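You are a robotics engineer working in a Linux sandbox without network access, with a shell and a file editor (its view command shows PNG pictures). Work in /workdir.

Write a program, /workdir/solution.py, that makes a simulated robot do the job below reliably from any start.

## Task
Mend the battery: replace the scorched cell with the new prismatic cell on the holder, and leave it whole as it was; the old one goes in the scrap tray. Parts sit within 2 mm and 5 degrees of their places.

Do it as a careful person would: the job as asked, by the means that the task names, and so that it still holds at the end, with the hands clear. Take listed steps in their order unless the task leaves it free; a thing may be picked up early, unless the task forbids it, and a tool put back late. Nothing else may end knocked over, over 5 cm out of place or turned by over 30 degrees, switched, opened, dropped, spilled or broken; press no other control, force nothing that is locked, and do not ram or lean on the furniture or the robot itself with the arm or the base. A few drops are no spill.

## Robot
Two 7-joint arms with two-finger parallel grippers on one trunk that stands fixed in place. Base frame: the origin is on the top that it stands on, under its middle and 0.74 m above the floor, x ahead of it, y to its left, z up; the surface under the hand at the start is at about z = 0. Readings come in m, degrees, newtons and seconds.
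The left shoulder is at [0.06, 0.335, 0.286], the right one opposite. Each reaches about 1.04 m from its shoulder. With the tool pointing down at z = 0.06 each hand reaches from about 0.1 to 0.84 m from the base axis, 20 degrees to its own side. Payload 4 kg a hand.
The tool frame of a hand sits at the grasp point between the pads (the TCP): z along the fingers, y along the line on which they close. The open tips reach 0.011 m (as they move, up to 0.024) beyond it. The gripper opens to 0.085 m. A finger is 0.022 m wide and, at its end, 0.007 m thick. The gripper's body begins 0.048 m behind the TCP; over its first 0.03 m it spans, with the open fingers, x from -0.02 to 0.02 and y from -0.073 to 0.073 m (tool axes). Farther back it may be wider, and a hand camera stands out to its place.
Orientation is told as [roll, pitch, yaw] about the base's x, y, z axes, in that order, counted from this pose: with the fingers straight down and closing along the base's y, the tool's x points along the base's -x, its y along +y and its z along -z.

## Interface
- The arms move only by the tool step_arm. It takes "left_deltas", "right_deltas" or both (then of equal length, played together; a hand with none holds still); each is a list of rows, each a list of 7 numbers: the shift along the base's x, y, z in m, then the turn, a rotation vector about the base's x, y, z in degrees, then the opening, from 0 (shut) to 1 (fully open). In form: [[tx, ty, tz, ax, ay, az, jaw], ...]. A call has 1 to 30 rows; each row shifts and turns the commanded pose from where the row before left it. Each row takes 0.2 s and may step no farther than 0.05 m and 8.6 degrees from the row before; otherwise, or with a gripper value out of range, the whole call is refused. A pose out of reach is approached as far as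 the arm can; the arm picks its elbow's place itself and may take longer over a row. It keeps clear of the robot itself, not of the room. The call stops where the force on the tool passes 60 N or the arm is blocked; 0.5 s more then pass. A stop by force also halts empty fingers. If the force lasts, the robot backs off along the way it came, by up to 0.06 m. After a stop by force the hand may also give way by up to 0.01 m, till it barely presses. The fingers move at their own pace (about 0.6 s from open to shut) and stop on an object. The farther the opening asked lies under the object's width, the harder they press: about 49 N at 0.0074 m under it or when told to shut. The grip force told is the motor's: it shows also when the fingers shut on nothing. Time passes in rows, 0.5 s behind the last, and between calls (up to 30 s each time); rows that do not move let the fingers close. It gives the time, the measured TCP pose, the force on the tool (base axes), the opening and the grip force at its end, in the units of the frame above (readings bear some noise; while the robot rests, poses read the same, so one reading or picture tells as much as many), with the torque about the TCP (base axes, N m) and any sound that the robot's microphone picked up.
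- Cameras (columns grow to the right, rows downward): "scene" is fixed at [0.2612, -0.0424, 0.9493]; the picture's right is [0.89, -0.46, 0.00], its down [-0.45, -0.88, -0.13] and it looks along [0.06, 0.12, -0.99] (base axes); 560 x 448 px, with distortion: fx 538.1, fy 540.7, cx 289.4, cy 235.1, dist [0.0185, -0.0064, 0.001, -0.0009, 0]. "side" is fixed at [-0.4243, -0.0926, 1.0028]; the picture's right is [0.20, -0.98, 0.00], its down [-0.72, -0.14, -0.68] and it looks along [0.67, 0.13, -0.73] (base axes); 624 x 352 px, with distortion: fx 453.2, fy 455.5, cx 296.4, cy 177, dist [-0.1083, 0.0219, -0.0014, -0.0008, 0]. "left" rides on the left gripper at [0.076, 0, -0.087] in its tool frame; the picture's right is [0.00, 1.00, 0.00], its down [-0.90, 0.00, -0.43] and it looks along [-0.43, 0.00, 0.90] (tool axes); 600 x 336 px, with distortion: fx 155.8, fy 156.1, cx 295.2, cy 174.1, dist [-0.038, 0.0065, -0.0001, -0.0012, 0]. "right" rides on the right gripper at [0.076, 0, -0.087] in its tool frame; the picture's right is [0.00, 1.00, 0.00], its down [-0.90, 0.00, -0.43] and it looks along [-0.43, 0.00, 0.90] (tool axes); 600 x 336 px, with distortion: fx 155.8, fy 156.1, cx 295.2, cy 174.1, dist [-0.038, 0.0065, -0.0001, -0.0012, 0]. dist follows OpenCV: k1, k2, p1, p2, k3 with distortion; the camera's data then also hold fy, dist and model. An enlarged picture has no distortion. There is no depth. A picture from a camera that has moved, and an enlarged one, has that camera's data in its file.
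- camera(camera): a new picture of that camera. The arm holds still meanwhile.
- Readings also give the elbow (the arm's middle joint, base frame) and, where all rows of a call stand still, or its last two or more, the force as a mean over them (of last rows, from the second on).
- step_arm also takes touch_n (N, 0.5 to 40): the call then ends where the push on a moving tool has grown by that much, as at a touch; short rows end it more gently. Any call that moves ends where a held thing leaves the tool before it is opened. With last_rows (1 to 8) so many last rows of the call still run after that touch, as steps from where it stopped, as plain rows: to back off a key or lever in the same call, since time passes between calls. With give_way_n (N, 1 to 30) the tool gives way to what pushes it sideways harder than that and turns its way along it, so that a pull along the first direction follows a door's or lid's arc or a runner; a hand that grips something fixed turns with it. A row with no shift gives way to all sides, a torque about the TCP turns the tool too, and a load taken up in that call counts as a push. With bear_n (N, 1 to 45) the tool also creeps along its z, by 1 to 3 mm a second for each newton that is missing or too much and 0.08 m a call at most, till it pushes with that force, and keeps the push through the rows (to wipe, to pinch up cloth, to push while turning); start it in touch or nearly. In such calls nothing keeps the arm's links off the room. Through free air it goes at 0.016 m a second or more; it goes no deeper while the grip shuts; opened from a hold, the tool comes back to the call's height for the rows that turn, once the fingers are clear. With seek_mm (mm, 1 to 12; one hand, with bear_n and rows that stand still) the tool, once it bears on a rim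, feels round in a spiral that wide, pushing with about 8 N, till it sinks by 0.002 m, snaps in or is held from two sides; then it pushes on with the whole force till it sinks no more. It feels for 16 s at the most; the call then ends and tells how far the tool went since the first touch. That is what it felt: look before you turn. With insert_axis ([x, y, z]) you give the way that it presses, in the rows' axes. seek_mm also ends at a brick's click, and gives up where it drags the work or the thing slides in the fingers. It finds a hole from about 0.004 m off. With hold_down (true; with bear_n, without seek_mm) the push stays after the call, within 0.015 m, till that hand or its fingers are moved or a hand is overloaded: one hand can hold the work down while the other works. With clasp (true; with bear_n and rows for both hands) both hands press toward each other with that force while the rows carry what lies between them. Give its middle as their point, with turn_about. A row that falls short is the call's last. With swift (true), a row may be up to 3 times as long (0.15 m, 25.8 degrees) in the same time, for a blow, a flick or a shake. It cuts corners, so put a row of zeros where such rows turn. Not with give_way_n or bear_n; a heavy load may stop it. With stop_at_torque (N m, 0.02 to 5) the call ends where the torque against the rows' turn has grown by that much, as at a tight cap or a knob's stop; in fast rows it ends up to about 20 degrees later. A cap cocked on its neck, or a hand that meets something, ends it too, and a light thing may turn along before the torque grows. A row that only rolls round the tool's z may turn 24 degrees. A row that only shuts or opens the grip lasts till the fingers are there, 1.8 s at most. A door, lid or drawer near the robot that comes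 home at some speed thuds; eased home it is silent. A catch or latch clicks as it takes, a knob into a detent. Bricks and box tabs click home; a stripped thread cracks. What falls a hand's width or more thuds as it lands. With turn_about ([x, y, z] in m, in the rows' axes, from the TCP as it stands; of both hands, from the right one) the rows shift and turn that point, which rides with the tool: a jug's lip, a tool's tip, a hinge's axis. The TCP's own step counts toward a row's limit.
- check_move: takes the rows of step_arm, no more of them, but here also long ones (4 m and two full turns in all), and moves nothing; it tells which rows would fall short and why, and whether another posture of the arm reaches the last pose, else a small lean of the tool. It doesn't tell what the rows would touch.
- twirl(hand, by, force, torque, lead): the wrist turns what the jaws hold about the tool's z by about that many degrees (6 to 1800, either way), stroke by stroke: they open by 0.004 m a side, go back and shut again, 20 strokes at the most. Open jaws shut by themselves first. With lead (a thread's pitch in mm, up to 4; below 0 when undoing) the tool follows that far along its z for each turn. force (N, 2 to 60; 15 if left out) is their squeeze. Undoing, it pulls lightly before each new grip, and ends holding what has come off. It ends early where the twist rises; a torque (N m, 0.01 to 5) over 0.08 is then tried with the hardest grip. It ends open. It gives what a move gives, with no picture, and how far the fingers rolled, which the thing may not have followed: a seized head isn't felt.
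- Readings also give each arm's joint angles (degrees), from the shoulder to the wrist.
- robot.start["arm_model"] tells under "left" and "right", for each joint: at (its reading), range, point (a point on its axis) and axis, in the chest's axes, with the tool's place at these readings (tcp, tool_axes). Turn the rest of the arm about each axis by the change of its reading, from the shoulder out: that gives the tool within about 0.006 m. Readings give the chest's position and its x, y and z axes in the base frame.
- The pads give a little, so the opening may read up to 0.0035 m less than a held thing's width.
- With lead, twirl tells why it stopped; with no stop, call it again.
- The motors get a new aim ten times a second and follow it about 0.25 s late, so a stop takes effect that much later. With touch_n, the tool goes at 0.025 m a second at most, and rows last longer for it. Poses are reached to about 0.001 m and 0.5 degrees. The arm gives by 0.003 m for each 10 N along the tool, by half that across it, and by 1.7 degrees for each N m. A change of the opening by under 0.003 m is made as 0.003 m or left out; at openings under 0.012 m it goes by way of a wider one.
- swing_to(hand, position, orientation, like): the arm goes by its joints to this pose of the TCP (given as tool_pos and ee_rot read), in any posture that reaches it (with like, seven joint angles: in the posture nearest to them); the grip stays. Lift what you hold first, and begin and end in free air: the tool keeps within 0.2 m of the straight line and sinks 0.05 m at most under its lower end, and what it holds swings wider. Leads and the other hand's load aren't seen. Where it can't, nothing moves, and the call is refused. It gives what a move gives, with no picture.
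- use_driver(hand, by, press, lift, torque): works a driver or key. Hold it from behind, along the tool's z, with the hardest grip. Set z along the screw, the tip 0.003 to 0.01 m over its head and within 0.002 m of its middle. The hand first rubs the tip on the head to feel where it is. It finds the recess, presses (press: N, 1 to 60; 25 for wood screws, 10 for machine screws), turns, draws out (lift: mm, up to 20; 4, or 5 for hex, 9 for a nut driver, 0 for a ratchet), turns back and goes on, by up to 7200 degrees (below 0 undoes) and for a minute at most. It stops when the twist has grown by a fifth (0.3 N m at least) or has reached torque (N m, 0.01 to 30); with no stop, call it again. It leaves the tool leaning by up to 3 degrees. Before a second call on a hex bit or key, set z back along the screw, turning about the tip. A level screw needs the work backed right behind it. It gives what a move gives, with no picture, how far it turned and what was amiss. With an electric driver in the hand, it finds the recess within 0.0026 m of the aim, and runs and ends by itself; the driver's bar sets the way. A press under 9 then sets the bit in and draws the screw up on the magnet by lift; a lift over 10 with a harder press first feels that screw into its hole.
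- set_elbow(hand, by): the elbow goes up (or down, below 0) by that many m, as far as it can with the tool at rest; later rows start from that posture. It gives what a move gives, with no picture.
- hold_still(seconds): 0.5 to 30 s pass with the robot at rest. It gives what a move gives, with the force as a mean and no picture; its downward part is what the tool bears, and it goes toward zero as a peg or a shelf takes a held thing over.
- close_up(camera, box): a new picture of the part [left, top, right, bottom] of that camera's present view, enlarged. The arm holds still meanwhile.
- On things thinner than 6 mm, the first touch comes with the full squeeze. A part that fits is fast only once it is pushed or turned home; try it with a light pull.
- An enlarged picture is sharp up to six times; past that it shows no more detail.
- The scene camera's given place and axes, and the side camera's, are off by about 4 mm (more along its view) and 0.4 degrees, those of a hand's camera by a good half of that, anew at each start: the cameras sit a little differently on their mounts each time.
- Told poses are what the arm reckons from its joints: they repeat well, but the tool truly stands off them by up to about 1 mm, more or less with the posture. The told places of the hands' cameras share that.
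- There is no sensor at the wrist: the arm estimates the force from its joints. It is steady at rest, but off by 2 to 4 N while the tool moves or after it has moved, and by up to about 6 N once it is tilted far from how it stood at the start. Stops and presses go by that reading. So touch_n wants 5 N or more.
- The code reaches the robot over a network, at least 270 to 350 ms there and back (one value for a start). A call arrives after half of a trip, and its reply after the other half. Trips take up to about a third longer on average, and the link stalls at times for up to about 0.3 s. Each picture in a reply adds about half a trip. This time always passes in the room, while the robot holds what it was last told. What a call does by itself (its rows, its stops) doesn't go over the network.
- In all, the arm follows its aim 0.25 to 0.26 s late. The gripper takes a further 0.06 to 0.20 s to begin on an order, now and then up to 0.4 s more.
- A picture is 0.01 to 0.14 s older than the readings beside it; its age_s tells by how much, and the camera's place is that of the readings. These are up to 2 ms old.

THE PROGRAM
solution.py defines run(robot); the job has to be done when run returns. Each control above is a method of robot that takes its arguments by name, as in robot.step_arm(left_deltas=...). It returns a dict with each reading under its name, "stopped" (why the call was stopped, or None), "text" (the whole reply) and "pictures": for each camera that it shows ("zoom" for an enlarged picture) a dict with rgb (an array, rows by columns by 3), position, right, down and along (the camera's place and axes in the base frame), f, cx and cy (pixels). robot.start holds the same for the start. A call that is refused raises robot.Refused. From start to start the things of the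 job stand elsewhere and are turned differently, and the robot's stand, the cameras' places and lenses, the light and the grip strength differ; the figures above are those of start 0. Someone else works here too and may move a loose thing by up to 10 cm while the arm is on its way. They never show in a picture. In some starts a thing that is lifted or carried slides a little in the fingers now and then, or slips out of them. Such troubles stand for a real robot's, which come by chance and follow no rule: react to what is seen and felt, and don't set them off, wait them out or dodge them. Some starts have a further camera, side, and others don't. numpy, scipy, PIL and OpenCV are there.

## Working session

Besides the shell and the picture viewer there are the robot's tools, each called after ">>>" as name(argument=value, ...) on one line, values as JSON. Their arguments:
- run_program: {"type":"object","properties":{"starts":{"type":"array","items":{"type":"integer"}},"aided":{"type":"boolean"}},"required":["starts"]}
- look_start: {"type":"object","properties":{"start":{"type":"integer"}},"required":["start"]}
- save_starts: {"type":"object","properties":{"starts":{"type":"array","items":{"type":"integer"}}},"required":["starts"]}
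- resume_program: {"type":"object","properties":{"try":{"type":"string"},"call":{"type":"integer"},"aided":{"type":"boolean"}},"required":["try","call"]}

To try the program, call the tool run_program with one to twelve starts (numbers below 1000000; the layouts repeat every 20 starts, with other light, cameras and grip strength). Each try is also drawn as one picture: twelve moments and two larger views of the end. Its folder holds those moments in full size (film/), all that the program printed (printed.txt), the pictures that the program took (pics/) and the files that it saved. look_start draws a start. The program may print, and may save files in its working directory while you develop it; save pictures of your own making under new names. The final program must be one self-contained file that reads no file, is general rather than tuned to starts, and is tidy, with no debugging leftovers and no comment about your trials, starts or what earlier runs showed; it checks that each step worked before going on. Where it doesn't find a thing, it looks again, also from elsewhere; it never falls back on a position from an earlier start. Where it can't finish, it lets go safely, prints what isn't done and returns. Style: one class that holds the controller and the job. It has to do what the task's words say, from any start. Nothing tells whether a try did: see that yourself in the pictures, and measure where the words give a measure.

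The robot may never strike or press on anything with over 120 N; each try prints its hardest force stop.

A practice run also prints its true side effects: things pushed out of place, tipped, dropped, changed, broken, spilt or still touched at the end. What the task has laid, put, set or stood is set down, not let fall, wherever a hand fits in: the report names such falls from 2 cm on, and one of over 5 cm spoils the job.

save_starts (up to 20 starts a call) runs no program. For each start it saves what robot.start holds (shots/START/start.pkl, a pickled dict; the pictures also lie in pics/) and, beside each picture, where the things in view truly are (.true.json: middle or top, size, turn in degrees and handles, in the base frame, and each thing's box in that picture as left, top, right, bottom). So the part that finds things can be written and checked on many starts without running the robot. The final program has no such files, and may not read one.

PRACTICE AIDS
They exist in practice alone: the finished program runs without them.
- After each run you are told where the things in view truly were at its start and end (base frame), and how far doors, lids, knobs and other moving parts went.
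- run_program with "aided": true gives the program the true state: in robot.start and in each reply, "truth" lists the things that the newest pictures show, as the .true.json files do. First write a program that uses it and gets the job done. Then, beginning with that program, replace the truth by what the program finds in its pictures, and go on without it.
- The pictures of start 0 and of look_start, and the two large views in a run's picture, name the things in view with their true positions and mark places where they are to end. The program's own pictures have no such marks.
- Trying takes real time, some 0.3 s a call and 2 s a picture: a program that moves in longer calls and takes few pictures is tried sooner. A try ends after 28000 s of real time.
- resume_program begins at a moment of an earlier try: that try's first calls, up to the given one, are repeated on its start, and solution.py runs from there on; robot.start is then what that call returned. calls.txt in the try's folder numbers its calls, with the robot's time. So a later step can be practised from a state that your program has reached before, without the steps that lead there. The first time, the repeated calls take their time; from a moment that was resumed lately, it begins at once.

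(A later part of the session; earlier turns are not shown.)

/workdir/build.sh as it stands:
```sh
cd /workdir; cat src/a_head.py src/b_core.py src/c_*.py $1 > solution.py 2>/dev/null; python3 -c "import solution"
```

```bash
cd /workdir && cat src/c_look.py; cat src/x_log.py
```

```text
    def visit(self, hands, targets):
        """Take one of some empty hands to the best of some poses; gives the hand, if any could get there."""
        way = cheapest(self.plan(hand, [target], self.opening(hand))
                       for hand in hands if not self.load[hand] for target in targets)
        if way:
            self.begin(way)
        return way and way.hand

    def views_from(self, stands):
        """Pictures from the fixed cameras and from each empty hand at some stands (x, outward y, turn)."""
        views = []
        for (hand, side), (x, y, yaw) in itertools.product(SIDES.items(), stands):
            if self.visit([hand], [pose((x, side * y, SURVEY_HEIGHT), -side * yaw) @ DOWN]):
                views.append(self.picture(hand))
        return views + [self.picture(camera) for camera in self.lenses if camera not in HANDS]

    def find_things(self, views):
        """Look for the things of the job among all that stands on the mat; gives the heights seen."""
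        heights, solid = carve(views)
        depth = ndimage.distance_transform_edt((heights > 0) & bench_of(heights)) * MAP_PITCH
        places, self.things = np.dstack([MAP_PLACES, np.zeros(heights.shape)]), {}
        unclaimed = heights < 20
        for name in ("battery", "tray", "holder", "new cell"):
            model = self.model(name)
            size = np.ptp(model["bounds"], axis=0)
            fits = unclaimed & (depth > size[:2].min() / 2 - 0.012) & (heights * MAP_PITCH > size[2] / 2)
            found = search(model, MAIN_COLOUR[name], [pose()], views, places[fits])
            if found and found[0][0] > LEAST_SCORE[name]:
                self.things[name] = found[0][1]
                if name == "battery":
                    unclaimed &= box_distance(model["bounds"], carry(inverse(found[0][1]), places)) > 0.005
        return heights, solid

    def map_room(self, heights, solid):
        """Distances to all that is neither the robot nor a thing of the job; round the mat stand walls."""
        bench, places = bench_of(heights), np.dstack([MAP_PLACES, np.full(heights.shape, 0.01)])
        shoulders = np.min([np.linalg.norm(MAP_PLACES - arm["points"][0, :2], axis=2) for arm in self.arms.values()], 0)
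        known = (shoulders < 0.17) | (box_distance(np.array([(-0.4, -0.08, 0), (0.1, 0.08, 1)]), places) < 0.03)
        for name, where in self.things.items():
            known |= box_distance(self.model(name)["bounds"], carry(inverse(where), places)) < 0.025
        blobs = ndimage.label((heights > 0) & ndimage.binary_erosion(bench, iterations=2) & ~known)[0]
        foreign = (np.bincount(blobs.ravel()) > 3)[blobs] & (blobs > 0)
        levels = np.arange(MAP_SHAPE[2])
        taken = foreign[..., None] & (levels < heights[..., None])
        overhang = ndimage.maximum_filter(taken[..., :MAP_TALLEST], (17, 17, 1)) & solid
        overhang &= ndimage.binary_dilation(foreign)[..., None]
        taken[..., 13:MAP_TALLEST] |= overhang[..., 13:]
        taken[~bench & (shoulders > 0.25)] = True
        self.room = (ndimage.distance_transform_edt(~taken) * MAP_PITCH - MAP_PITCH / 2).astype(np.float32)
        self.bench = bench & ~ndimage.binary_erosion(foreign, iterations=2)
        unseen = (shoulders < 0.13) | (np.linalg.norm(MAP_PLACES, axis=2) < 0.12) | (MAP_PLACES[..., 0] < 0.02)
        self.elbow_room = ndimage.distance_transform_edt(bench & ~foreign & ~unseen) * MAP_PITCH

    def survey(self):
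        """Raise the hands, calibrate their cameras and take stock of the bench."""
        views = [self.picture(camera) for camera in self.lenses if camera not in HANDS]
        for hand in HANDS:
            now = self.tool(hand)
            inward = 0.08 * (self.arms[hand]["points"][1] - now[:3, 3]) * (not self.setbacks)
            self.move(hand, [shifted(now, (*inward[:2], max(SURVEY_HEIGHT - now[2, 3], 0)))])
            self.calibrate(hand)
            views.append(self.picture(hand))
        for stands in SURVEY_STANDS:
            views += self.views_from(stands)
            heights, solid = self.find_things(views)
            if missing := {"battery", "tray", "new cell"} - set(self.things):
                self.things = {}
            else:
                return self.map_room(heights, solid)
        raise Setback("found no " + " and no ".join(sorted(missing)))

    def where(self, name):
        return self.things["battery"] @ self.seats[name] if name in self.fitted else self.things[name]

    def middle(self, name):
        return carry(self.where(name), self.model(name)["bounds"]).mean(0)

    def neighbours(self, name, gap):
        """The other things that a loose one lies on, in or close to."""
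        balls = carry(self.things[name], load_balls(self.model(name))[:, :3])
        return tuple(other for other, where in self.things.items() if other != name and box_distance(
            self.model(other)["bounds"], carry(inverse(where), balls)).min() < gap + 0.008)

    def close_up_of(self, hand, name, where, show_load=False):
        around = self.model(name)["bounds"] + [[-0.018], [0.018]]
        return self.close_up(hand, carry(where, box_corners(around)), show_load)

    def measure(self, name, guess, view, may_lean):
        """The pose of a resting thing near a guess, in a close view; None if it isn't there."""
        model, colour = self.model(name), MAIN_COLOUR[name]
        guesses = [guess]
        if "cell" in name and tilt_of(guess) > 20:
            guesses.append(guess @ pose((0, 0, 0.081), roll=180))
        if "cell" in name or name == "bridge" or (name == "battery" and self.fitted == {"bridge"} and self.pocket is None):
            guesses += [each @ FLIP for each in guesses]
        starts = [max((polish(model, colour, each, [view]) for each in guesses), key=lambda match: match[0])[1], guess]
        spin = np.abs(guess[:3, :3].T)
        leeway = np.r_[spin @ (0.005, 0.005, 0.002), spin @ (0.02, 0.02, 5)]
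        fits = [fit_edges(model, start, [view], leeway) for start in starts[:1 + (apart(*starts)[1] < 90)]]
        if may_lean:
            where, share = fit_edges(model, tumble(model, colour, starts[0], [view])[1], [view], [0.005] * 3 + [6] * 3)
            fits.append((where, share - 0.08))
        where, share = max(fits, key=lambda fit: fit[1])
        score = match_scores(model, colour, where[None], [view], 400)[0]
        twin = {"new cell": "old cell", "old cell": "new cell"}.get(name)
        mistaken = twin and match_scores(MODELS[twin], colour, where[None], [view], 400)[0] > score + 0.03
        return where if share > LEAST_SHARE and score > 0 and not mistaken else None

    def sight(self, hand, name):
        """Measure a thing from where the hand is; gives the view, or None and forgets it if it isn't there."""
        guess = self.last_seen[name] = self.things[name]
        may_lean = name in WORK_GRIPS and (not is_level(guess) or bool(self.neighbours(name, 0.006)))
        view = self.close_up_of(hand, name, guess)
        where = self.measure(name, guess, view, may_lean)
        if where is None:
            del self.things[name]
            return None
        if name == "battery" and apart(where, guess)[1] > 90:
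            self.seats["lid"] = FLIP @ self.seats["lid"]
        self.things[name] = where
        return view

    def look(self, hand, name):
        view = self.sight(hand, name)
        if view is None:
            raise Setback(f"the {name} is not where it was")
        return view

    def look_at_load(self, hand):
        """Measure how a part lies in the fingers, since it may have slid or turned in them."""
        name, held = self.load[hand]
        tool, model = self.tool(hand), MODELS[name]
        view = self.close_up_of(hand, name, tool @ held, show_load=True)
        spin = np.abs(held[:3, :3].T)
        leeway = np.r_[spin @ (0.004, 0.001, 0.006), spin @ (0.3, 4, 0.3)]
        slides = [pose((x, 0, z), pitch=pitch) for x, z, pitch in
                  grid(np.arange(-0.03, 0.031, 0.005), np.arange(-0.012, 0.03, 0.004), np.arange(-40, 41, 8))]
        slid = tool @ np.array(slides) @ held
        best = np.argsort(-match_scores(model, MAIN_COLOUR[name], slid, [view], 300))[:4]
        fits = [fit_edges(model, guess, [view], leeway) for guess in (tool @ held, *slid[best])]
        where, share = max(fits, key=lambda fit: fit[1] + 0.04 * (fit is fits[0]))
        if share > LEAST_SHARE:
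            self.load[hand] = name, inverse(tool) @ where
        return share > LEAST_SHARE

    def stand_over(self, name, where):
        """Bring an empty hand to where its camera has a good view down on a thing; gives the hand."""
        corners = carry(where, box_corners(self.model(name)["bounds"]))
        for height, aside in ((0.085, 0.04), (0.13, 0.03), (0.17, 0.09)):
            spot = (*corners.mean(0)[:2], corners[:, 2].max() + height)
            stands = [pose(spot, yaw_of(where) + turn) @ pose((aside, 0, 0)) @ DOWN for turn in range(0, 360, 90)]
            if hand := self.visit(HANDS, stands[::2]) or self.visit(HANDS, stands[1::2]):
                if self.opening(hand) < 0.03:
                    self.set_jaw(hand, 0.05)
                return hand
        return None

    def look_at_battery(self):
        hand = self.stand_over("battery", self.things["battery"])
        if not hand:
            raise Setback("no hand can look at the battery")
        return hand

    def is_on_seat(self, name):
        """Whether a part that got away has dropped back on its seat, told by the bright colours of its top."""
        model, seat = MODELS[name], self.things["battery"] @ self.seats[name]
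        view = self.close_up_of(self.look_at_battery(), "battery", self.things["battery"])
        if "cell" not in name:
            where = self.measure(name, seat, view, True)
            return where is not None and apart(where, seat)[0] < 0.004 and tilt_of(where) < 3
        spots = model["spots"][(model["spots"][:, 5] > 0) & (model["spots"][:, 6] == RED)]
        return np.mean(labels_at(view, carry(seat, spots[:, :3])) == RED) > 0.5

    def resting_places(self, name, reach):
        """The points on which a lost thing may rest: on the bench, in the tray and on top of other things."""
        distances = np.linalg.norm(MAP_PLACES - self.last_seen[name][:2, 3], axis=2)
        places = np.c_[MAP_PLACES[self.bench & (distances < reach)], np.zeros(np.sum(self.bench & (distances < reach)))]
        for other, where in self.things.items():
            model = self.model(other)
            under = box_distance(model["bounds"], carry(inverse(where), places * (1, 1, 0) + (0, 0, 0.005))) < 0.004
            top = max(carry(where, box_corners(box))[:, 2].max() for box in model["boxes"] if np.ptp(box[:, 1]) > 0.04)
            places[under, 2] = 0.004 if other == "tray" else np.nan if "cell" in other else top
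        return places[np.isfinite(places[:, 2]) & ((places[:, 2] == 0) | (name in WORK_GRIPS))]

    def find_again(self, name):
        """Search for a thing that has moved or fallen: first round where it was, then all over the bench."""
        views, last = [self.picture(camera) for camera in self.lenses], self.last_seen[name]
        if name in self.seats and np.linalg.norm((last - self.things["battery"])[:2, 3]) < 0.08:
            if self.is_on_seat(name):
                return self.fitted.add(name)
            views += [self.picture(hand) for hand in HANDS]
        for stands, reach in zip(((), *SURVEY_STANDS), (0.16, 0.4, 1.0)):
            views += self.views_from(stands) if stands else []
            found = search(self.model(name), MAIN_COLOUR[name], rests(name), views, self.resting_places(name, reach))
            for guess in [guess for score, guess in found if score > LEAST_SCORE[name] - 0.1][:2]:
                self.things[name] = guess @ FLIP if name == "battery" and apart(guess, last)[1] > 90 else guess
                if not any("cell" in other for other in self.neighbours(name, -0.01)):
                    hand = self.stand_over(name, guess)
                    if hand and self.sight(hand, name):
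                        return None
                    views += [self.picture(hand)] if hand else []
                self.things.pop(name, None)
                self.last_seen[name] = last
        raise Setback(f"cannot find the {name}")



# ---- dev logging
import pickle, traceback, zlib, builtins
np.set_printoptions(precision=1, suppress=True, linewidth=200)
_fit = fit_edges
SH = []
LOG = open("log.txt", "w")
def fit_edges(*a, **k):
    r = _fit(*a, **k); SH.append(round(float(r[1]), 2)); return r
def print(*a):
    builtins.print(*a, file=LOG, flush=True); builtins.print(" ".join(map(str, a))[:90])

class Logged(BatteryMender):
    n = 0
    def say(s, *a): builtins.print("[%d %.0fs]" % (s.n, s.state["clock"]), *a, file=LOG, flush=True)
    def call(s, control, **k):
        s.n += 1
        r = super().call(control, **k)
        hd = [l for l in s.state["text"].splitlines() if l.startswith("heard")]
        if (r and "as much as was asked" not in r) or hd: s.say("   ", control, "STOPPED:" if r else "", (r or "")[:110], hd)
        return r
    def close_up(s, *a, **k):
        s.lastview = super().close_up(*a, **k); return s.lastview
    def dump(s, kind, name, **k):
        v = dict(s.lastview); v["smooth"] = cv2.imencode(".jpg", v["smooth"].round().astype(np.uint8), [1, 97])[1]; del v["labels"]
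        v["cover"] = cv2.imencode(".png", (v["cover"] * 5000).astype(np.uint16))[1]
        with open("looks.pkl", "ab") as f:
            pickle.dump(dict(k, kind=kind, name=name, n=s.n, view=v, fitted=set(s.fitted), pocket=s.pocket, seats=dict(s.seats), things=dict(s.things), truth=s.state.get("truth")), f)
    def err(s, name, T):
        best = None
        for t in s.state.get("truth") or []:
            if "centre" not in t or {"battery": "case", "new cell": "prismatic", "old cell": "scorched"}.get(name, name) not in t["name"] or (name == "battery" and "lid" in t["name"]): continue
            c = carry(T, (CASE if name == "battery" else MODELS[name])["bounds"]).mean(0); d = (c - t["centre"]) * 1000
            sym = 180 if name in ("lid", "tray") or (name == "battery" and "lid" in s.fitted) else 360
            if best is None or np.linalg.norm(d) < best[0]:
                dy = (yaw_of(T) - t["yaw"] + sym / 2) % sym - sym / 2
                best = np.linalg.norm(d), "d%s yaw%.1f tilt%.1f/%.1f%s" % (d, dy, tilt_of(T), t.get("tilt", 0), " BAD" if np.linalg.norm(d[:2]) > 3.5 or abs(dy) > 2.5 else "")
    def measure(s, name, guess, view, lean):
        SH.clear(); r = super().measure(name, guess, view, lean); s.dump("look", name, guess=guess, lean=lean, result=r)
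        s.say("look", name, SH, "lean" * lean, "NONE " + str(s.err(name, guess)) if r is None else "moved %.1f %s" % (1000 * apart(guess, r)[0], s.err(name, r)))
        return r
    def look_at_load(s, h):
        SH.clear(); name, before = s.load[h]
        r = super().look_at_load(h); s.dump("load", name, tool=s.tool(h), held=before, result=s.load[h][1])
        s.say("load", h, name, SH, "" if r else "NONE", "slid", 1000 * (s.load[h][1] - before)[:3, 3], turn_between(before, s.load[h][1]), s.err(name, s.tool(h) @ s.load[h][1]))
        return r
    def close_on(s, h, name, w):
        try: super().close_on(h, name, w)
        finally: s.say("close", h, name, "%.1f" % (1000 * s.opening(h)), "lean %.0f" % tilt_of(s.tool(h) @ DOWN), np.array(s.state[h + "_force"]), s.state[h + "_finger_force"])
    def rows(s, h, rows, **k):
        try: return super().rows(h, rows, **k)
        finally:
            if len(rows) < 9 and np.abs(np.array(rows)[:, :2]).max() == 0 and s.load[h]:
                s.say("    z", h, "%.1f" % (1000 * s.tool(h)[2, 3]), np.array(s.state[h + "_force"]), np.array(s.state[OTHER[h] + "_force"]))
    def lower(s, h, t, f):
        r = super().lower(h, t, f); s.say("lower", h, s.load[h][0], "%.1f" % (1000 * r), 1000 * (s.tool(h) - t)[:2, 3], np.array(s.state[h + "_force"]), "at %.2f %.2f" % tuple(t[:2, 3])); return r
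    def attempt(s, step, *a):
        s.say("==", step.__name__, *a, {k: "%.3f %.3f %.0f" % (*v[:2, 3], yaw_of(v)) for k, v in s.things.items()} if step.__name__ == "take_off" and a == ("lid",) else "", s.pocket if step.__name__ == "scrap_old_cell" else "")
        return super().attempt(step, *a)
    def find_again(s, name, *a):
        try: super().find_again(name, *a)
        finally: s.say("find_again", name, "on seat" if name in s.fitted else name in s.things and (s.things[name][:3, 3] * 1000, round(tilt_of(s.things[name])), s.err(name, s.things[name])))
    def nudge_plan(s, *a):
        r = super().nudge_plan(*a); s.say("nudge", r[0] if r[0] is None else r[0] * (1000, 1000, 1)); return r

def run(robot):
    m = Logged(robot)
    try: m.mend()
    except Exception: builtins.print(traceback.format_exc()); builtins.print(traceback.format_exc(), file=LOG, flush=True)
```

```bash
cd /workdir && sed -n 1,260p src/c_work.py
```

```text
    # ---- choosing grips and places
    def grips(self, name):
        """The grips that suit a part as it lies now, as tool poses in its frame, the plainest first."""
        where, (height, width, opening) = self.where(name), WORK_GRIPS[name]
        upright, boxes = tilt_of(where) < 20, MODELS[name]["boxes"]
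        leans = (0, 15, -15, 30, -30) + (45, -45, 60, -60) * (name not in self.fitted)
        if name in self.fitted and "cell" in name:
            leans = (0, 12, -12)
        grips = []
        for lean, flip in itertools.product(leans if upright else (), (pose(), FLIP)):
            tool = flip @ pose((0, 0, height), pitch=lean) @ DOWN
            if "cell" not in name:
                tool = raised(tool, boxes[0, 1, 2] + 0.002 - fingertips(tool, width)[:, 2].min())
            grips.append(Grip(tool, width, opening, 1.2 * abs(lean)))
        sizes, middle = boxes[0, 1] - boxes[0, 0], boxes[0].mean(0)
        for axis, side in itertools.product(range(3), (1, -1)):
            across = side * where[:3, axis]
            if sizes[axis] > 0.07 or sizes[axis] < 0.01 or abs(across[2]) > 0.7 or name in self.fitted:
                continue
            ahead = np.cross(across, (0, 0, 1)) / np.linalg.norm(across[:2])
            frame = pose(carry(where, [middle])[0])
            frame[:3, :3] = np.c_[ahead, across, np.cross(ahead, across)]
            spare = max(np.abs(ahead @ where[:3, :3]) @ sizes / 2 - 0.016, 0)
            for lean, aside in ((0, 0), *itertools.product((20, 35), (0, 0.01)), (0, 0.012), (50, 0), (62, 0)):
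                for sign in (1, -1)[:1 + bool(lean or aside)]:
                    tool = frame @ pose((sign * min(aside, spare), 0, 0), pitch=sign * lean) @ DOWN
                    outside = carry(inverse(tool) @ where, box_corners(MODELS[name]["bounds"]))[:, 2].min()
                    tool = backed(tool, max(-outside - 0.028, 0))
                    tool = raised(tool, max(0.003 - fingertips(tool, sizes[axis])[:, 2].min(), 0))
                    grips.append(Grip(inverse(where) @ tool, sizes[axis], min(sizes[axis] + 0.02, FULL_OPENING),
                                      80 + lean + 2000 * aside))
        return sorted(grips, key=lambda grip: grip.cost)

    def pick_way(self, hand, name, grip, other_arm=NO_BALLS):
        target = self.where(name) @ grip.tool
        lifted = raised(target, LIFTS[name])
        near = ("battery",) if name in self.fitted else (name, *self.neighbours(name, 0.01))
        approaches = [backed(target, 0.1)] + [raised(target, 0.1)] * int(tilt_of(target @ DOWN) > 10)
        return cheapest(self.plan(hand, [entry, target, lifted], grip.opening, near, other_arm=other_arm)
                        for entry in approaches)

    def fit_ways(self, hand, name, held, opening):
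        """Ways to look at the battery from beside it with a part in the hand and then to put it on."""
        battery = self.things["battery"]
        target = battery @ self.seats[name] @ inverse(held)
        hover = raised(target, LIFTS[name] - 0.005)
        eye = carry(hover, [self.eyes[hand][0]])[0]
        lengthwise = 0.7 * battery[:3, 0] * np.dot(battery[:3, 3] - eye, battery[:3, 0])
        for side in (0.095, -0.095):
            poses = [shifted(hover, lengthwise + side * battery[:3, 1]), hover, target, backed(target, 0.07)]
            yield self.plan(hand, poses, opening, ("battery",), (name, held))

    def set_way(self, hand, name, held, opening, places, near, suits=None):
        """The best of the first few ways to set a held part down at one of some poses that suits."""
        def way_to(place):
            target = place @ inverse(held)
            if fingertips(target, opening)[:, 2].min() < place[2, 3] * (tilt_of(place) < 1) + 0.001 or target[2, 2] > -0.3:
                return None
            way = self.plan(hand, [raised(target, 0.07), target, backed(target, 0.08)], opening, near, (name, held))
            return way if way and (not suits or suits(place)) else None

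        return cheapest(itertools.islice(filter(None, map(way_to, places)), 2))

    def tray_way(self, hand, held, opening):
        tray = self.things["tray"]
        places = (tray @ pose((x, 0, 0.004), yaw) @ rest for rest in rests("old cell")[:3]
                  for x in (0, 0.025, -0.025) for yaw in range(0, 360, 45))
        return self.set_way(hand, "old cell", held, opening, places, ("tray",))

    def parking_way(self, hand, name, held, opening, origin, ways_up, suits=None):
        """A way to stand a part, now at an origin, on a bare spot that is easy to get at and in nobody's way."""
        size = np.linalg.norm(MODELS[name]["bounds"][1, :2])
        places = MAP_PLACES[self.elbow_room > size + 0.03]
        points = np.c_[places, np.full(len(places), 0.01)]
        costs = np.linalg.norm(places - BENCH_MIDDLE, axis=1) + 0.3 * np.linalg.norm(places - origin[:2, 3], axis=1)
        costs += 0.3 * (np.linalg.norm(places - self.last_seen.get(name, origin)[:2, 3], axis=1) < 0.08)
        costs += 2 * np.maximum(0.12 - self.elbow_room[self.elbow_room > size + 0.03], 0)
        for arm in self.arms.values():
            span = np.linalg.norm(places - arm["points"][0, :2], axis=1)
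            costs += 3 * np.maximum(0.29 - span, 0) + np.maximum(span - 0.6, 0)
        for other, where in self.things.items():
            if other != name:
                gaps = box_distance(self.model(other)["bounds"], carry(inverse(where), points)) - size
                wanted = {"holder": 0.03, "tray": 0.04}.get(other, 0.085)
                costs += np.where(gaps < 0.02, np.inf, 4 * np.maximum(wanted - gaps, 0))
        ends = box_distance(HOLD_ROOM, carry(inverse(self.things["battery"]), points)) - size
        costs += 6 * np.maximum(0.01 - ends, 0) + 0.1 * self.setbacks * self.chance.random(len(costs))
        spots = []
        while len(spots) < 20 and costs.min() < np.inf:
            spots.append(places[costs.argmin()])
            costs[np.linalg.norm(places - spots[-1], axis=1) < 0.06] = np.inf
        heading = yaw_of(origin @ inverse(held) @ DOWN)
        for rest in ways_up:
            yaw = heading - yaw_of(rest @ inverse(held) @ DOWN)
            poses = (pose((*spot, 0), yaw + turn) @ rest for spot in spots for turn in (0, 60, -60, 120, -120, 180))
            if way := self.set_way(hand, name, held, opening, poses, ("bench",), suits):
                return way
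        return None

    def hold_ways(self, hand):
        """Ways for a hand to take the case by one of its ends, under the lid."""
        for end, (lean, flip) in itertools.product((pose(), FLIP), HOLD_LEANS):
            target = self.things["battery"] @ end @ pose((0.0575, 0, 0.027), pitch=lean) @ pose(yaw=flip) @ DOWN
            above = raised(backed(target, 0.025), 0.06)
            for poses in ([backed(target, 0.08), target], [above, backed(target, 0.025), target]):
                ways = list(itertools.islice(self.ways(hand, poses, FULL_OPENING, ("battery",)), 3))
                yield from ways
                if ways:
                    break

    def pull_plan(self, name, hands, other_arm=NO_BALLS):
        """The best way for one of some hands to pull a part off the battery, and its grip."""
        for _, grips in itertools.groupby(self.grips(name), key=lambda grip: grip.cost):
            plans = [(way._replace(cost=way.cost + grip.cost), grip) for grip in grips for hand in hands
                     if (way := self.pick_way(hand, name, grip, other_arm))]
            if plans:
                return min(plans, key=lambda plan: plan[0].cost)
        return None

    def hold_plan(self, name):
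        """The best way to hold the case that lets the other hand pull a part: (cost, hold, way, grip)."""
        best = (np.inf, None, None, None)
        for hold in sorted((way for hand in HANDS for way in self.hold_ways(hand)), key=lambda way: way.cost)[:12]:
            if hold.cost < best[0] - 10:
                arm = self.balls(hold.hand, hold.postures[[0, -1]], FULL_OPENING).reshape(-1, 4)
                plan = self.pull_plan(name, [OTHER[hold.hand]], arm)
                if plan and hold.cost + plan[0].cost < best[0]:
                    best = (hold.cost + plan[0].cost, hold, *plan)
        return best

    def nudge_plan(self, hand, name):
        """A small shift and turn of the battery, counted from where it first stood, that gives room for a hold."""
        now, tool, best = self.things.pop("battery"), self.tool(hand), (np.inf, None, None)
        for nudge in grid((0, -0.024, 0.024), (0, -0.024, 0.024), (0, -22, 22)):
            x, y, yaw = nudge - self.nudge
            moved = shifted(now @ pose(yaw=yaw), (x, y, 0))
            path = line_through([tool, moved @ inverse(now) @ tool], 0.006, 4)
            if self.plan(hand, [path[len(path) // 2], path[-1]], self.opening(hand), ("bench",),
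                         ("battery", inverse(tool) @ now)):
                self.things["battery"] = moved
                cost = self.hold_plan(name)[0] + 600 * np.hypot(*nudge[:2]) + 0.5 * abs(nudge[2])
                del self.things["battery"]
                best = min(best, (cost, nudge, moved), key=lambda plan: plan[0])
        self.things["battery"] = now
        return best[1:]

    # ---- handling
    def carrier(self, name):
        return next((hand for hand in HANDS if self.load[hand] and self.load[hand][0] == name), None)

    def reach_in(self, hand, target):
        """Go the last stretch to a grip, feeling for anything in the way."""
        start = self.tool(hand)
        if self.move(hand, [target], 0.005, touch_n=10):
            self.move(hand, [start], 0.01)
            raise Setback(f"the {hand} hand met something on its way in")
        self.settle_at(hand, target)

    def close_on(self, hand, name, width):
        opening = self.opening(hand)
        self.set_jaw(hand, 0)
        if abs(self.opening(hand) - width) > 0.004:
            self.set_jaw(hand, opening)
            self.move(hand, [backed(self.tool(hand), 0.05)], 0.01)
            raise Setback(f"the {hand} hand did not get hold of the {name}")

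    def take_hold(self, hold, planned):
        """Close the waiting hand on the end of the case, which was at a planned pose, and bear down on it."""
        poses = [self.things["battery"] @ inverse(planned) @ each for each in hold.poses]
        poses = [raised(each, -self.things["battery"][2, 3]) for each in poses]
        self.move(hold.hand, [*poses[:-1], backed(poses[-1], 0.025)][1:], 0.015)
        self.reach_in(hold.hand, poses[-1])
        self.close_on(hold.hand, "case", 0.06)
        self.hold_exit = poses[-2::-1]
        self.rows(hold.hand, [(0, 0, -0.0015, 0, 0, 0)] * 2)

    def let_go_of_case(self):
        hand, self.holder = self.holder, None
        if hand and self.hold_exit:
            poses, self.hold_exit = self.hold_exit, None
            self.rows(hand, [(0, 0, 0.0015, 0, 0, 0)] * 2)
            self.set_jaw(hand, FULL_OPENING)
            self.move(hand, poses, 0.012)

    def check_unmoved(self, name, planned):
        distance, angle = apart(self.things[name], planned)
        if distance > 0.012 or 12 < angle < 168:
            raise Setback(f"the {name} has been moved")

    def grasp(self, name, way, grip, hold=None):
        """Look at a part from just above it and close the fingers on it; a hold on the case is taken first."""
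        hand, seen = way.hand, "battery" if name in self.fitted else name
        planned = self.things[seen]
        self.set_jaw(hand, grip.opening)
        self.begin(way)
        if hold:
            self.look(hand, seen)
            self.check_unmoved(seen, planned)
            self.take_hold(hold, planned @ FLIP if apart(self.things[seen], planned)[1] > 90 else planned)
        self.move(hand, [line_through(way.poses[:2], 0.021)[3]], 0.02)
        self.look(hand, seen)
        self.check_unmoved(seen, planned)
        twins = [self.where(name) @ turn @ grip.tool for turn in (pose(), FLIP)]
        target = min(twins, key=lambda twin: apart(twin, way.poses[1])[1])
        self.move(hand, [shifted(target, 0.3 * (way.poses[0] - way.poses[1])[:3, 3])], 0.01)
        self.reach_in(hand, target)
        self.close_on(hand, name, grip.width)
        held = inverse(self.tool(hand)) @ self.where(name)
        held[1, 3] = (inverse(target) @ self.where(name))[1, 3]
        self.load[hand] = name, held
        if name not in self.fitted:
            if not self.look_at_load(hand) or apart(held, self.load[hand][1])[0] > 0.008:
                self.release(hand, grip.opening, way.poses[0])
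                raise Setback(f"the {hand} hand has a poor grip on the {name}")
            del self.things[name]

    def pull(self, name):
        """Draw a part straight up out of its seat while the other hand holds the case down."""
        self.empty_hands()
        _, hold, way, grip = self.hold_plan(name)
        if not hold and self.clear_round_battery():
            _, hold, way, grip = self.hold_plan(name)
        if not hold:
            return self.pull_alone(name)
        self.set_jaw(hold.hand, FULL_OPENING)
        self.begin(hold)
        self.holder = hold.hand
        self.grasp(name, way, grip, hold)
        hand, start = way.hand, self.tool(way.hand)
        if not self.comes_off(hand, (0.012, 0.008, 0.008, 0.004)):
            self.release(hand, grip.opening, backed(start, 0.06))
            raise Setback(f"the {name} does not come off")
        self.lift_off(hand, name, start)
        return self.let_go_of_case()

    def clear_round_battery(self):
        """Move the loose parts that crowd the battery or its ends; tells whether there were any."""
        moved = False
        for name in [name for name in WORK_GRIPS if name in self.things]:
            inside = carry(inverse(self.things["battery"]), [self.middle(name)])
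            crowds = "battery" in self.neighbours(name, 0.05) or box_distance(HOLD_ROOM, inside)[0] < 0
            parking = self.parking(self.things[name], name, rests(name)[:1])
            if crowds and "tray" not in self.neighbours(name, 0) and self.best_grip(name, parking):
                self.set_down(self.fetch(name, parking))
                moved = True
        return moved

    def pull_alone(self, name):
        """With no room for a hold, lift a part a little: either it comes off or the battery can be nudged by it."""
        plan = self.pull_plan(name, HANDS)
        if not plan:
            raise Setback(f"no hand can get at the {name}")
        self.grasp(name, *plan)
        hand, start = plan[0].hand, self.tool(plan[0].hand)
        if self.comes_off(hand, (0.01,)):
            return self.lift_off(hand, name, start)
        nudge, moved = self.nudge_plan(hand, name)
        if moved is not None:
            target = moved @ inverse(self.things["battery"]) @ self.tool(hand)
            self.rows(hand, [(0, 0, 0.002, 0, 0, 0)] * 4)
```

```bash
cd /workdir && sed -n 260,520p src/c_work.py; sed -n 318,352p src/a_head.py
```

```text
            self.rows(hand, [(0, 0, 0.002, 0, 0, 0)] * 4)
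            self.move(hand, line_through([self.tool(hand), raised(target, (self.tool(hand) - target)[2, 3])], 0.004, 3))
            self.rows(hand, [(0, 0, -0.002, 0, 0, 0)] * 4)
            self.things["battery"], self.nudge = moved, nudge
        self.release(hand, plan[1].opening, backed(self.tool(hand), 0.07))
        self.look(hand, "battery")
        raise Setback("there was no room to hold the case")

    def comes_off(self, hand, rises):
        """Pull upward in stages till the load is light; if it stays heavy, ease off again."""
        resting, risen = self.upward_force(hand), 0
        self.sounds = []
        for rise in rises:
            stopped = self.rows(hand, [(0, 0, 0.002, 0, 0, 0)] * round(rise / 0.002) + [np.zeros(6)])
            risen = 0.004 if stopped else risen + rise
            if stopped:
                break
            if resting - self.upward_force(hand) < 8:
                return True
        self.rows(hand, [(0, 0, -risen / 6, 0, 0, 0)] * 6)
        return False

    def lift_off(self, hand, name, start):
        self.fitted.discard(name)
        self.cell_is_tight |= "cell" in name and self.heard("pop")
        self.move(hand, [raised(start, LIFTS[name])], 0.01)

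    def release(self, hand, opening, way_out):
        self.load[hand] = None
        self.set_jaw(hand, opening)
        self.move(hand, [way_out], 0.015)

    def release_opening(self, hand):
        return min(self.opening(hand) + 0.022, FULL_OPENING)

    def aim(self, hand, place, planned):
        """The tool pose that brings the load, as it now lies in the fingers, to a place."""
        target = place @ inverse(self.load[hand][1])
        if apart(target, planned)[1] > 12 or apart(target, planned)[0] > 0.03:
            raise Setback(f"the {self.load[hand][0]} has shifted in the fingers")
        return target

    def lower(self, hand, target, force):
        """Lower the load till it touches; gives how far the tool then is over the target."""
        touched = self.move(hand, [raised(target, 0.012)], 0.005, touch_n=force + 2)
        if not (touched or self.move(hand, [raised(target, -0.008)], 0.003, touch_n=force)):
            return -np.inf
        return (self.tool(hand) - target)[2, 3]

    def set_down(self, way):
        """Stand the load where a way leads, let go and see where it stands."""
        hand, (name, planned) = way.hand, self.load[way.hand]
        self.begin(way)
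        if "tray" in way.near:
            before = self.things["tray"]
            self.look(hand, "tray")
            self.check_unmoved("tray", before)
        leeway = 0.006 if self.look_at_load(hand) else 0.035
        place = way.poses[1] @ planned
        target = self.aim(hand, place, way.poses[1])
        self.settle_at(hand, raised(target, 0.06))
        if not -0.007 < self.lower(hand, target, 7) < leeway:
            self.move(hand, [way.poses[0]], 0.015)
            raise Setback(f"the {name} did not come to rest where it should")
        self.things[name] = place
        self.fallen.discard(name)
        self.release(hand, self.release_opening(hand), backed(self.tool(hand), 0.07))
        self.look(hand, name)

    def parking(self, origin, name, ways_up):
        return lambda hand, held, opening: self.parking_way(hand, name, held, opening, origin, ways_up)

    def park(self, hand, onward=None):
        """Set the load down on the bench, if possible where a plain grip can take it onward."""
        def suits(place):
            self.things[name] = place
            plan = self.best_grip(name, onward, 1)
            del self.things[name]
            return bool(plan)

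        name, held = self.load[hand]
        load = hand, name, held, self.release_opening(hand), self.tool(hand) @ held
        way = (onward and self.parking_way(*load, rests(name)[:1], suits)) or self.parking_way(*load, rests(name))
        if not way:
            raise Setback(f"no place to put the {name} down")
        self.set_down(way)

    def empty_hands(self):
        for hand in HANDS:
            if self.load[hand]:
                self.park(hand)

    def fetch(self, name, onward):
        """Get a loose part into a hand that can bring it where it is to go, by way of a better place if need be.

        onward(hand, held, opening) gives the way on from the grip, if there is one.
        """
        for _ in range(5):
            if hand := self.carrier(name):
                if way := onward(hand, self.load[hand][1], self.release_opening(hand)):
                    return way
                self.park(hand, onward)
            self.empty_hands()
            way, grip = self.best_grip(name, onward) or self.relay_grip(name)
            self.grasp(name, way, grip)
            self.move(way.hand, [raised(self.tool(way.hand), LIFTS[name])], 0.015)
        raise Setback(f"cannot bring the {name} to its place")

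    def best_grip(self, name, onward, dearest=np.inf):
        """The best way to a loose part and grip on it from which there is a way onward."""
        best, least = None, np.inf
        for grip, hand in itertools.product(self.grips(name), HANDS):
            if grip.cost < min(least - 40, dearest) and (way := self.pick_way(hand, name, grip)):
                lying = self.things.pop(name)
                further = onward(hand, inverse(grip.tool), grip.opening)
                self.things[name] = lying
                if further and grip.cost + way.cost + further.cost / 2 < least:
                    best, least = (way, grip), grip.cost + way.cost + further.cost / 2
        return best

    def relay_grip(self, name):
        """A grip by which a part can be stood upright at a better place, or at least be turned toward that."""
        origin = self.things[name]
        for ways_up in (rests(name)[:1], [rest for rest in rests(name) if rest[2, 2] > origin[2, 2] + 0.5]):
            if plan := self.best_grip(name, self.parking(origin, name, ways_up)):
                return plan
        raise Setback(f"no hand can get at the {name}")

    def fit(self, name):
        """Put a part on the battery, lined up by sight, and press it home."""
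        def onward(hand, held, opening):
            if tilt_of(inverse(held) @ DOWN) > (13 if "cell" in name else 36) or abs(held[1, 1]) < 0.9:
                return None
            return cheapest(self.fit_ways(hand, name, held, opening))

        if name in self.fitted:
            self.pull(name)
        elif self.setbacks > 1 and not self.carrier(name):
            self.clear_round_battery()
        way = self.fetch(name, onward)
        hand, planned = way.hand, self.things["battery"]
        self.begin(way)
        self.look(hand, "battery")
        self.check_unmoved("battery", planned)
        for height in (LIFTS[name] - 0.005, LIFTS[name] - 0.018):
            if not self.look_at_load(hand):
                self.park(hand)
                raise Setback(f"cannot see how the {name} lies in the hand")
            target = self.aim(hand, self.things["battery"] @ self.seats[name], way.poses[2])
            self.move(hand, [raised(self.tool(hand), max(target[2, 3] + height - self.tool(hand)[2, 3], 0))])
            self.settle_at(hand, raised(target, height))
        self.sounds = []
        if not (-0.007 < self.lower(hand, target, 8) < 0.005 and self.press(hand, name)):
            self.move(hand, [raised(target, LIFTS[name])], 0.01)
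            raise Setback(f"the {name} does not go home")
        self.fitted.add(name)
        self.release(hand, self.release_opening(hand), backed(self.tool(hand), 0.07))
        self.sight(hand, "battery")

    def press(self, hand, name):
        """Push on in small steps till the part snaps home, and ease off again; tells whether it is home."""
        slides_in = "cell" in name and not self.cell_is_tight
        resting, pushed, stopped = self.upward_force(hand), 0, None
        while not (self.heard("snap") or stopped or pushed > 0.04):
            if self.upward_force(hand) - resting > (15 if slides_in else 49):
                break
            stopped = self.rows(hand, [(0, 0, -0.001, 0, 0, 0)] * 2)
            pushed += 0.002
        if not stopped:
            self.rows(hand, [(0, 0, pushed / 5, 0, 0, 0)] * 4)
        return self.heard("snap") or "cell" in name or not self.comes_off(hand, (0.01,))

    # ---- the job
    def take_off(self, name):
        if name in self.fitted:
            self.pull(name)
        if not self.carrier(name) and "battery" in self.neighbours(name, 0.03):
            self.fetch(name, self.parking(self.things[name], name, rests(name)))
        self.empty_hands()

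    def find_scorched_cell(self):
        """Tell the scorched cell by its burnt vent, and which way round it sits by its red pole."""
        view = self.look(self.look_at_battery(), "battery")
        battery, patch = self.things["battery"], grid([-0.002, 0, 0.002], [-0.002, 0, 0.002], [0.081])
        vents = [np.mean(labels_at(view, carry(battery @ seat, patch)) == DARK) for seat in POCKETS]
        if sorted(vents)[-1] < 0.7 or sorted(vents)[-2] > 0.3:
            raise Setback("cannot tell which cell is scorched")
        pocket, pole = int(np.argmax(vents)), grid([-0.007, 0.007], [-0.02, -0.015, -0.01], [0.081])
        seat = max((POCKETS[pocket], POCKETS[pocket] @ FLIP),
                   key=lambda each: np.mean(labels_at(view, carry(battery @ each, pole)) == RED))
        self.pocket, self.seats["old cell"], self.seats["new cell"] = pocket, seat, seat
        self.fitted.add("old cell")

    def scrap_old_cell(self):
        if "old cell" in self.fitted:
            self.pull("old cell")
        if not self.is_in_tray() or ("old cell" in self.fallen and self.best_grip("old cell", self.tray_way)):
            way = self.fetch("old cell", self.tray_way)
            self.set_down(way)
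            self.look(way.hand, "tray")
        if not self.is_in_tray():
            raise Setback("the old cell is not in the tray")

    def is_in_tray(self):
        if "old cell" not in self.things:
            return False
        inside = inverse(self.things["tray"]) @ self.things["old cell"]
        corners = carry(inside, box_corners(MODELS["old cell"]["boxes"][0]))
        return bool(np.all(np.abs(corners[:, :2]) < (0.077, 0.062)) and corners[:, 2].min() < 0.012)

    def clear_hands(self):
        """Let go of what is still held, as safely as can be, and lift the hands away from the work."""
        self.let_go_of_case()
        for hand, side in SIDES.items():
            if self.load[hand] and self.setbacks < 3:
                self.park(hand)
            elif self.load[hand]:
                self.lower(hand, raised(self.tool(hand), 0.03 - self.tool(hand)[2, 3]), 7)
                self.release(hand, self.release_opening(hand), backed(self.tool(hand), 0.07))
            if self.tool(hand)[2, 3] < 0.25:
                self.visit([hand], [pose((0.36, side * 0.3, SURVEY_HEIGHT), yaw) @ DOWN for yaw in range(0, 360, 90)])

    def recover(self):
        """Get back to a known state: the case let go, and all that has got away found again."""
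        self.let_go_of_case()
        for name in ("battery", "tray", *WORK_GRIPS):
            if name in self.last_seen and name not in {*self.things, *self.fitted} and not self.carrier(name):
                self.find_again(name)

    def attempt(self, step, *arguments):
        """Try a step till it works, recovering from setbacks; tells whether it did."""
        for self.setbacks in range(ATTEMPTS):
            try:
                if step != self.clear_hands:
                    self.recover()
                step(*arguments)
                return True
            except Setback as setback:
                print("Setback:", setback)
        return False

    def mend(self):
        steps = [("find the parts", self.survey), ("take off the lid", self.take_off, "lid"),
                 ("take off the bridge", self.take_off, "bridge"), ("find the scorched cell", self.find_scorched_cell),
                 ("put the scorched cell in the tray", self.scrap_old_cell), ("put in the new cell", self.fit, "new cell"),
                 ("put the bridge back", self.fit, "bridge"), ("put the lid back", self.fit, "lid")]
        while steps and self.attempt(*steps[0][1:]):
            steps.pop(0)
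        self.attempt(self.clear_hands)
        print("Not done: " + "; ".join(step[0] for step in steps) if steps else "The battery is mended.")


def run(robot):
    BatteryMender(robot).mend()
        frames[:, joint] = frames[:, joint - 1] @ frames[:, joint]
    points = (frames[..., :3, :3] @ arm["points"][..., None])[..., 0] + frames[..., :3, 3]
    return frames[:, 6] @ arm["tool"], points, (frames[..., :3, :3] @ arm["axes"][..., None])[..., 0]


def solve(arm, joints, targets, rounds):
    """The nearest joint angles that bring the tool to the targets, and which of them are usable."""
    for _ in range(rounds):
        tools, points, axes = forward(arm, joints)
        turns = Rotation.from_matrix(targets[..., :3, :3] @ np.swapaxes(tools[:, :3, :3], 1, 2)).as_rotvec()
        error = np.hstack([targets[..., :3, 3] - tools[:, :3, 3], 0.3 * turns])
        rates = np.concatenate([np.cross(axes, tools[:, None, :3, 3] - points), 0.3 * axes], 2)
        stiffness = np.swapaxes(rates, 1, 2) @ rates + 1e-4 * np.eye(6)
        step = (rates @ np.linalg.solve(stiffness, error[..., None]))[..., 0]
        joints = joints + np.degrees(step / np.maximum(1, 2 * np.abs(step).max(1, keepdims=True)))
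    slack = np.minimum(joints - arm["range"][:, 0], arm["range"][:, 1] - joints)
    usable = (np.linalg.norm(error, axis=1) < 0.002) & (slack.min(1) > 4)
    return joints, usable & (joints[:, 3] > 22) & (np.abs(joints[:, 5]) > 12)


def follow(arm, joints, path):
    """The postures that each row of joint angles runs through along a path, and which get through."""
    postures, usable = [], True
    for target in path:
        last = joints
        joints, reached = solve(arm, joints, target, 3)
        usable &= reached & (np.abs(joints - last).max(1) < 16)
        postures.append(joints)
    return np.stack(postures, 1), usable


def some_postures(arm, count, swivel):
    """Elbow-up postures all round the shoulder, with the tool about straight down."""
    low, high = np.array([(-170, -15, -swivel, 60, -swivel / 3, 0, -170), (170, 50, swivel, 130, swivel / 3, 0, 170)])
    joints = np.random.default_rng(0).uniform(low, high, (count, 7))
```

```bash
cd /workdir && sh build.sh src/x_log.py && python3 -c "import solution" && ls runs | tail -5
```

```text
017_start17
017_start19
017_start4
017_start6
017_start7
```

>>> run_program(starts=[11,5,9,14,15,18], aided=true)

```text
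start 11: the program ran to its end; ended at 700 s after 380 calls; force stops 0; side effects: none; picture: runs/018_start11/film.png
truly, at the start (base frame, m): battery case middle [0.426, -0.108, 0.031], turned 22.0 degrees; prismatic cell middle [0.388, -0.235, 0.044], turned -72.0 degrees; battery case lid middle [0.426, -0.108, 0.087], turned 22.0 degrees; scrap tray top [0.198, 0.085, 0.004], turned -45.0 degrees; leaflet middle [0.572, 0.041, 0.133], turned -38.0 degrees; holder middle [0.53, -0.276, 0.011], turned -45.0 degrees; scrap tray middle [0.198, 0.085, 0.015], turned -45.0 degrees
truly, at the end (base frame, m): battery case middle [0.429, -0.101, 0.031], turned 19.0 degrees; prismatic cell middle [0.39, -0.115, 0.048], turned 19.0 degrees; prismatic cell middle [0.416, -0.105, 0.048], turned -161.0 degrees; prismatic cell middle [0.442, -0.097, 0.048], turned 19.0 degrees; prismatic cell middle [0.469, -0.088, 0.048], turned -161.0 degrees; contact bridge middle [0.429, -0.101, 0.095], turned 19.0 degrees; battery case lid middle [0.429, -0.101, 0.087], turned 19.0 degrees; scorched cell middle [0.201, 0.087, 0.048], turned 134.0 degrees; scrap tray top [0.198, 0.085, 0.004], turned -45.0 degrees; holder middle [0.53, -0.276, 0.011], turned -45.0 degrees
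Setback: the new cell slipped out of the right hand
Setback: the new cell slipped out of the right hand
The battery is mended.

start 5: the program ran to its end; ended at 658 s after 350 calls; force stops 0; side effects: none; picture: runs/018_start5/film.png
truly, at the start (base frame, m): battery case middle [0.112, -0.076, 0.031], turned -69.0 degrees; prismatic cell middle [0.198, -0.042, 0.044], turned 9.0 degrees; battery case lid middle [0.112, -0.076, 0.087], turned -69.0 degrees; scrap tray top [0.193, 0.109, 0.004], turned 22.0 degrees; leaflet middle [0.458, 0.128, 0.133], turned -73.0 degrees; seal bin middle [0.51, -0.53, 0.025], turned -90.0 degrees; holder middle [0.18, -0.22, 0.011], turned -90.0 degrees
truly, at the end (base frame, m): battery case middle [0.133, -0.076, 0.031], turned -48.0 degrees; prismatic cell middle [0.106, -0.044, 0.048], turned -48.0 degrees; prismatic cell middle [0.124, -0.065, 0.048], turned 132.0 degrees; prismatic cell middle [0.142, -0.086, 0.048], turned -48.0 degrees; prismatic cell middle [0.161, -0.107, 0.048], turned 132.0 degrees; contact bridge middle [0.133, -0.076, 0.095], turned -48.0 degrees; battery case lid middle [0.133, -0.076, 0.087], turned -48.0 degrees; scorched cell middle [0.195, 0.11, 0.048], turned -160.0 degrees; scrap tray top [0.193, 0.109, 0.004], turned 22.0 degrees; leaflet middle [0.458, 0.128, 0.133], turned -73.0 degrees; scrap tray middle [0.193, 0.109, 0.015], turned 22.0 degrees; holder middle [0.18, -0.22, 0.011], turned -90.0 degrees; tag bin middle [0.51, 0.53, 0.025], turned -90.0 degrees; seal bin middle [0.51, -0.53, 0.025], turned -90.0 degrees
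Setback: there was no room to hold the case
Setback: the lid slipped out of the right hand
Setback: there was no room to hold the case
The battery is mended.

start 9: the program ran to its end; ended at 623 s after 324 calls; force stops 0; side effects: none; picture: runs/018_start9/film.png
truly, at the start (base frame, m): battery case middle [0.229, -0.061, 0.031], turned -97.0 degrees; prismatic cell middle [0.232, -0.213, 0.044], turned -37.0 degrees; battery case lid middle [0.229, -0.061, 0.087], turned -97.0 degrees; scrap tray top [0.3, 0.12, 0.004], turned -90.0 degrees; leaflet middle [0.53, -0.248, 0.133], turned -89.0 degrees; holder middle [0.28, -0.37, 0.011], turned -90.0 degrees; scrap tray middle [0.3, 0.12, 0.015], turned -90.0 degrees; seal bin middle [0.61, -0.68, 0.025], turned -90.0 degrees; tag bin middle [0.61, 0.38, 0.025], turned -90.0 degrees
truly, at the end (base frame, m): battery case middle [0.23, -0.06, 0.031], turned -119.0 degrees; prismatic cell middle [0.223, -0.073, 0.048], turned -119.0 degrees; battery case lid middle [0.23, -0.06, 0.087], turned -119.0 degrees; scorched cell middle [0.301, 0.122, 0.048], turned -45.0 degrees; scrap tray top [0.3, 0.12, 0.004], turned -90.0 degrees; leaflet middle [0.53, -0.248, 0.133], turned -89.0 degrees; tag bin middle [0.61, 0.38, 0.025], turned -90.0 degrees; holder middle [0.28, -0.37, 0.011], turned -90.0 degrees; scrap tray middle [0.3, 0.12, 0.015], turned -90.0 degrees
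Setback: there was no room to hold the case
The battery is mended.

start 14: the program ran to its end; ended at 589 s after 311 calls; force stops 0; side effects: none; picture: runs/018_start14/film.png
truly, at the start (base frame, m): battery case middle [0.241, 0.092, 0.031], turned 154.0 degrees; prismatic cell middle [0.096, 0.013, 0.044], turned 142.0 degrees; battery case lid middle [0.241, 0.092, 0.087], turned 154.0 degrees; scrap tray top [0.509, 0.156, 0.004], turned -135.0 degrees; leaflet middle [0.585, -0.142, 0.133], turned -136.0 degrees; scrap tray middle [0.509, 0.156, 0.015], turned -135.0 degrees; holder middle [0.148, -0.177, 0.011], turned -135.0 degrees
truly, at the end (base frame, m): battery case middle [0.242, 0.097, 0.031], turned 154.0 degrees; prismatic cell middle [0.23, 0.103, 0.048], turned 154.0 degrees; battery case lid middle [0.242, 0.097, 0.087], turned 154.0 degrees; scorched cell middle [0.515, 0.155, 0.048], turned -89.0 degrees; scrap tray top [0.509, 0.155, 0.004], turned -135.0 degrees; leaflet middle [0.585, -0.142, 0.133], turned -136.0 degrees; scrap tray middle [0.509, 0.155, 0.015], turned -135.0 degrees; holder middle [0.148, -0.177, 0.011], turned -135.0 degrees
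The battery is mended.

start 15: the program ran to its end; ended at 570 s after 316 calls; force stops 0; side effects: none; picture: runs/018_start15/film.png
truly, at the start (base frame, m): battery case middle [0.242, -0.14, 0.031], turned -76.0 degrees; prismatic cell middle [0.141, -0.09, 0.044], turned -102.0 degrees; battery case lid middle [0.242, -0.14, 0.087], turned -76.0 degrees; scrap tray top [0.25, 0.17, 0.004], turned -90.0 degrees; seal bin middle [0.56, -0.63, 0.025], turned -90.0 degrees; leaflet middle [0.508, -0.111, 0.133], turned -74.0 degrees; holder middle [0.23, -0.32, 0.011], turned -90.0 degrees
truly, at the end (base frame, m): battery case middle [0.246, -0.141, 0.031], turned -78.0 degrees; prismatic cell middle [0.237, -0.1, 0.048], turned -78.0 degrees; prismatic cell middle [0.243, -0.127, 0.048], turned 102.0 degrees; prismatic cell middle [0.249, -0.154, 0.048], turned -78.0 degrees; prismatic cell middle [0.255, -0.182, 0.048], turned 102.0 degrees; contact bridge middle [0.246, -0.141, 0.095], turned -78.0 degrees; battery case lid middle [0.246, -0.141, 0.087], turned -78.0 degrees; scorched cell middle [0.253, 0.171, 0.048], turned 90.0 degrees; scrap tray top [0.25, 0.17, 0.004], turned -90.0 degrees; scrap tray middle [0.25, 0.17, 0.015], turned -90.0 degrees; tag bin middle [0.56, 0.43, 0.025], turned -90.0 degrees; holder middle [0.23, -0.32, 0.011], turned -90.0 degrees; seal bin middle [0.56, -0.63, 0.025], turned -90.0 degrees
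Setback: the bridge slipped out of the left hand
The battery is mended.

start 18: the program ran to its end; ended at 781 s after 380 calls; force stops 0; side effects: none; picture: runs/018_start18/film.png
truly, at the start (base frame, m): battery case middle [0.255, -0.185, 0.031], turned -16.0 degrees; prismatic cell middle [0.059, -0.174, 0.044], turned 97.0 degrees; battery case lid middle [0.255, -0.185, 0.087], turned -16.0 degrees; scrap tray top [0.25, 0.12, 0.004], turned -90.0 degrees; leaflet middle [0.508, -0.065, 0.133], turned -104.0 degrees; holder middle [0.23, -0.37, 0.011], turned -90.0 degrees; seal bin middle [0.56, -0.68, 0.025], turned -90.0 degrees; scrap tray middle [0.25, 0.12, 0.015], turned -90.0 degrees
truly, at the end (base frame, m): battery case middle [0.255, -0.187, 0.031], turned -18.0 degrees; prismatic cell middle [0.215, -0.174, 0.048], turned -18.0 degrees; prismatic cell middle [0.241, -0.182, 0.048], turned 162.0 degrees; prismatic cell middle [0.268, -0.191, 0.048], turned -18.0 degrees; prismatic cell middle [0.294, -0.2, 0.048], turned 162.0 degrees; contact bridge middle [0.476, -0.394, 0.012], turned 109.0 degrees; battery case lid middle [0.349, 0.29, 0.039], turned -16.0 degrees; scorched cell middle [0.251, 0.123, 0.048], turned -47.0 degrees; scrap tray top [0.25, 0.12, 0.004], turned -90.0 degrees; holder middle [0.23, -0.37, 0.011], turned -90.0 degrees; leaflet middle [0.508, -0.064, 0.133], turned -104.0 degrees; tag bin middle [0.56, 0.38, 0.025], turned -90.0 degrees; scrap tray middle [0.25, 0.12, 0.015], turned -90.0 degrees
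Setback: the new cell has been moved
Setback: the bridge slipped out of the right hand
Setback: the bridge slipped out of the right hand
Setback: the bridge slipped out of the right hand
Setback: no hand can get at the bridge
Setback: no hand can get at the bridge
Setback: no hand can get at the bridge
Setback: no hand can get at the bridge
Setback: no hand can get at the bridge
Setback: no hand can get at the bridge
Setback: no hand can get at the bridge
Setback: no hand can get at the bridge
Not done: put the bridge back; put the lid back
```

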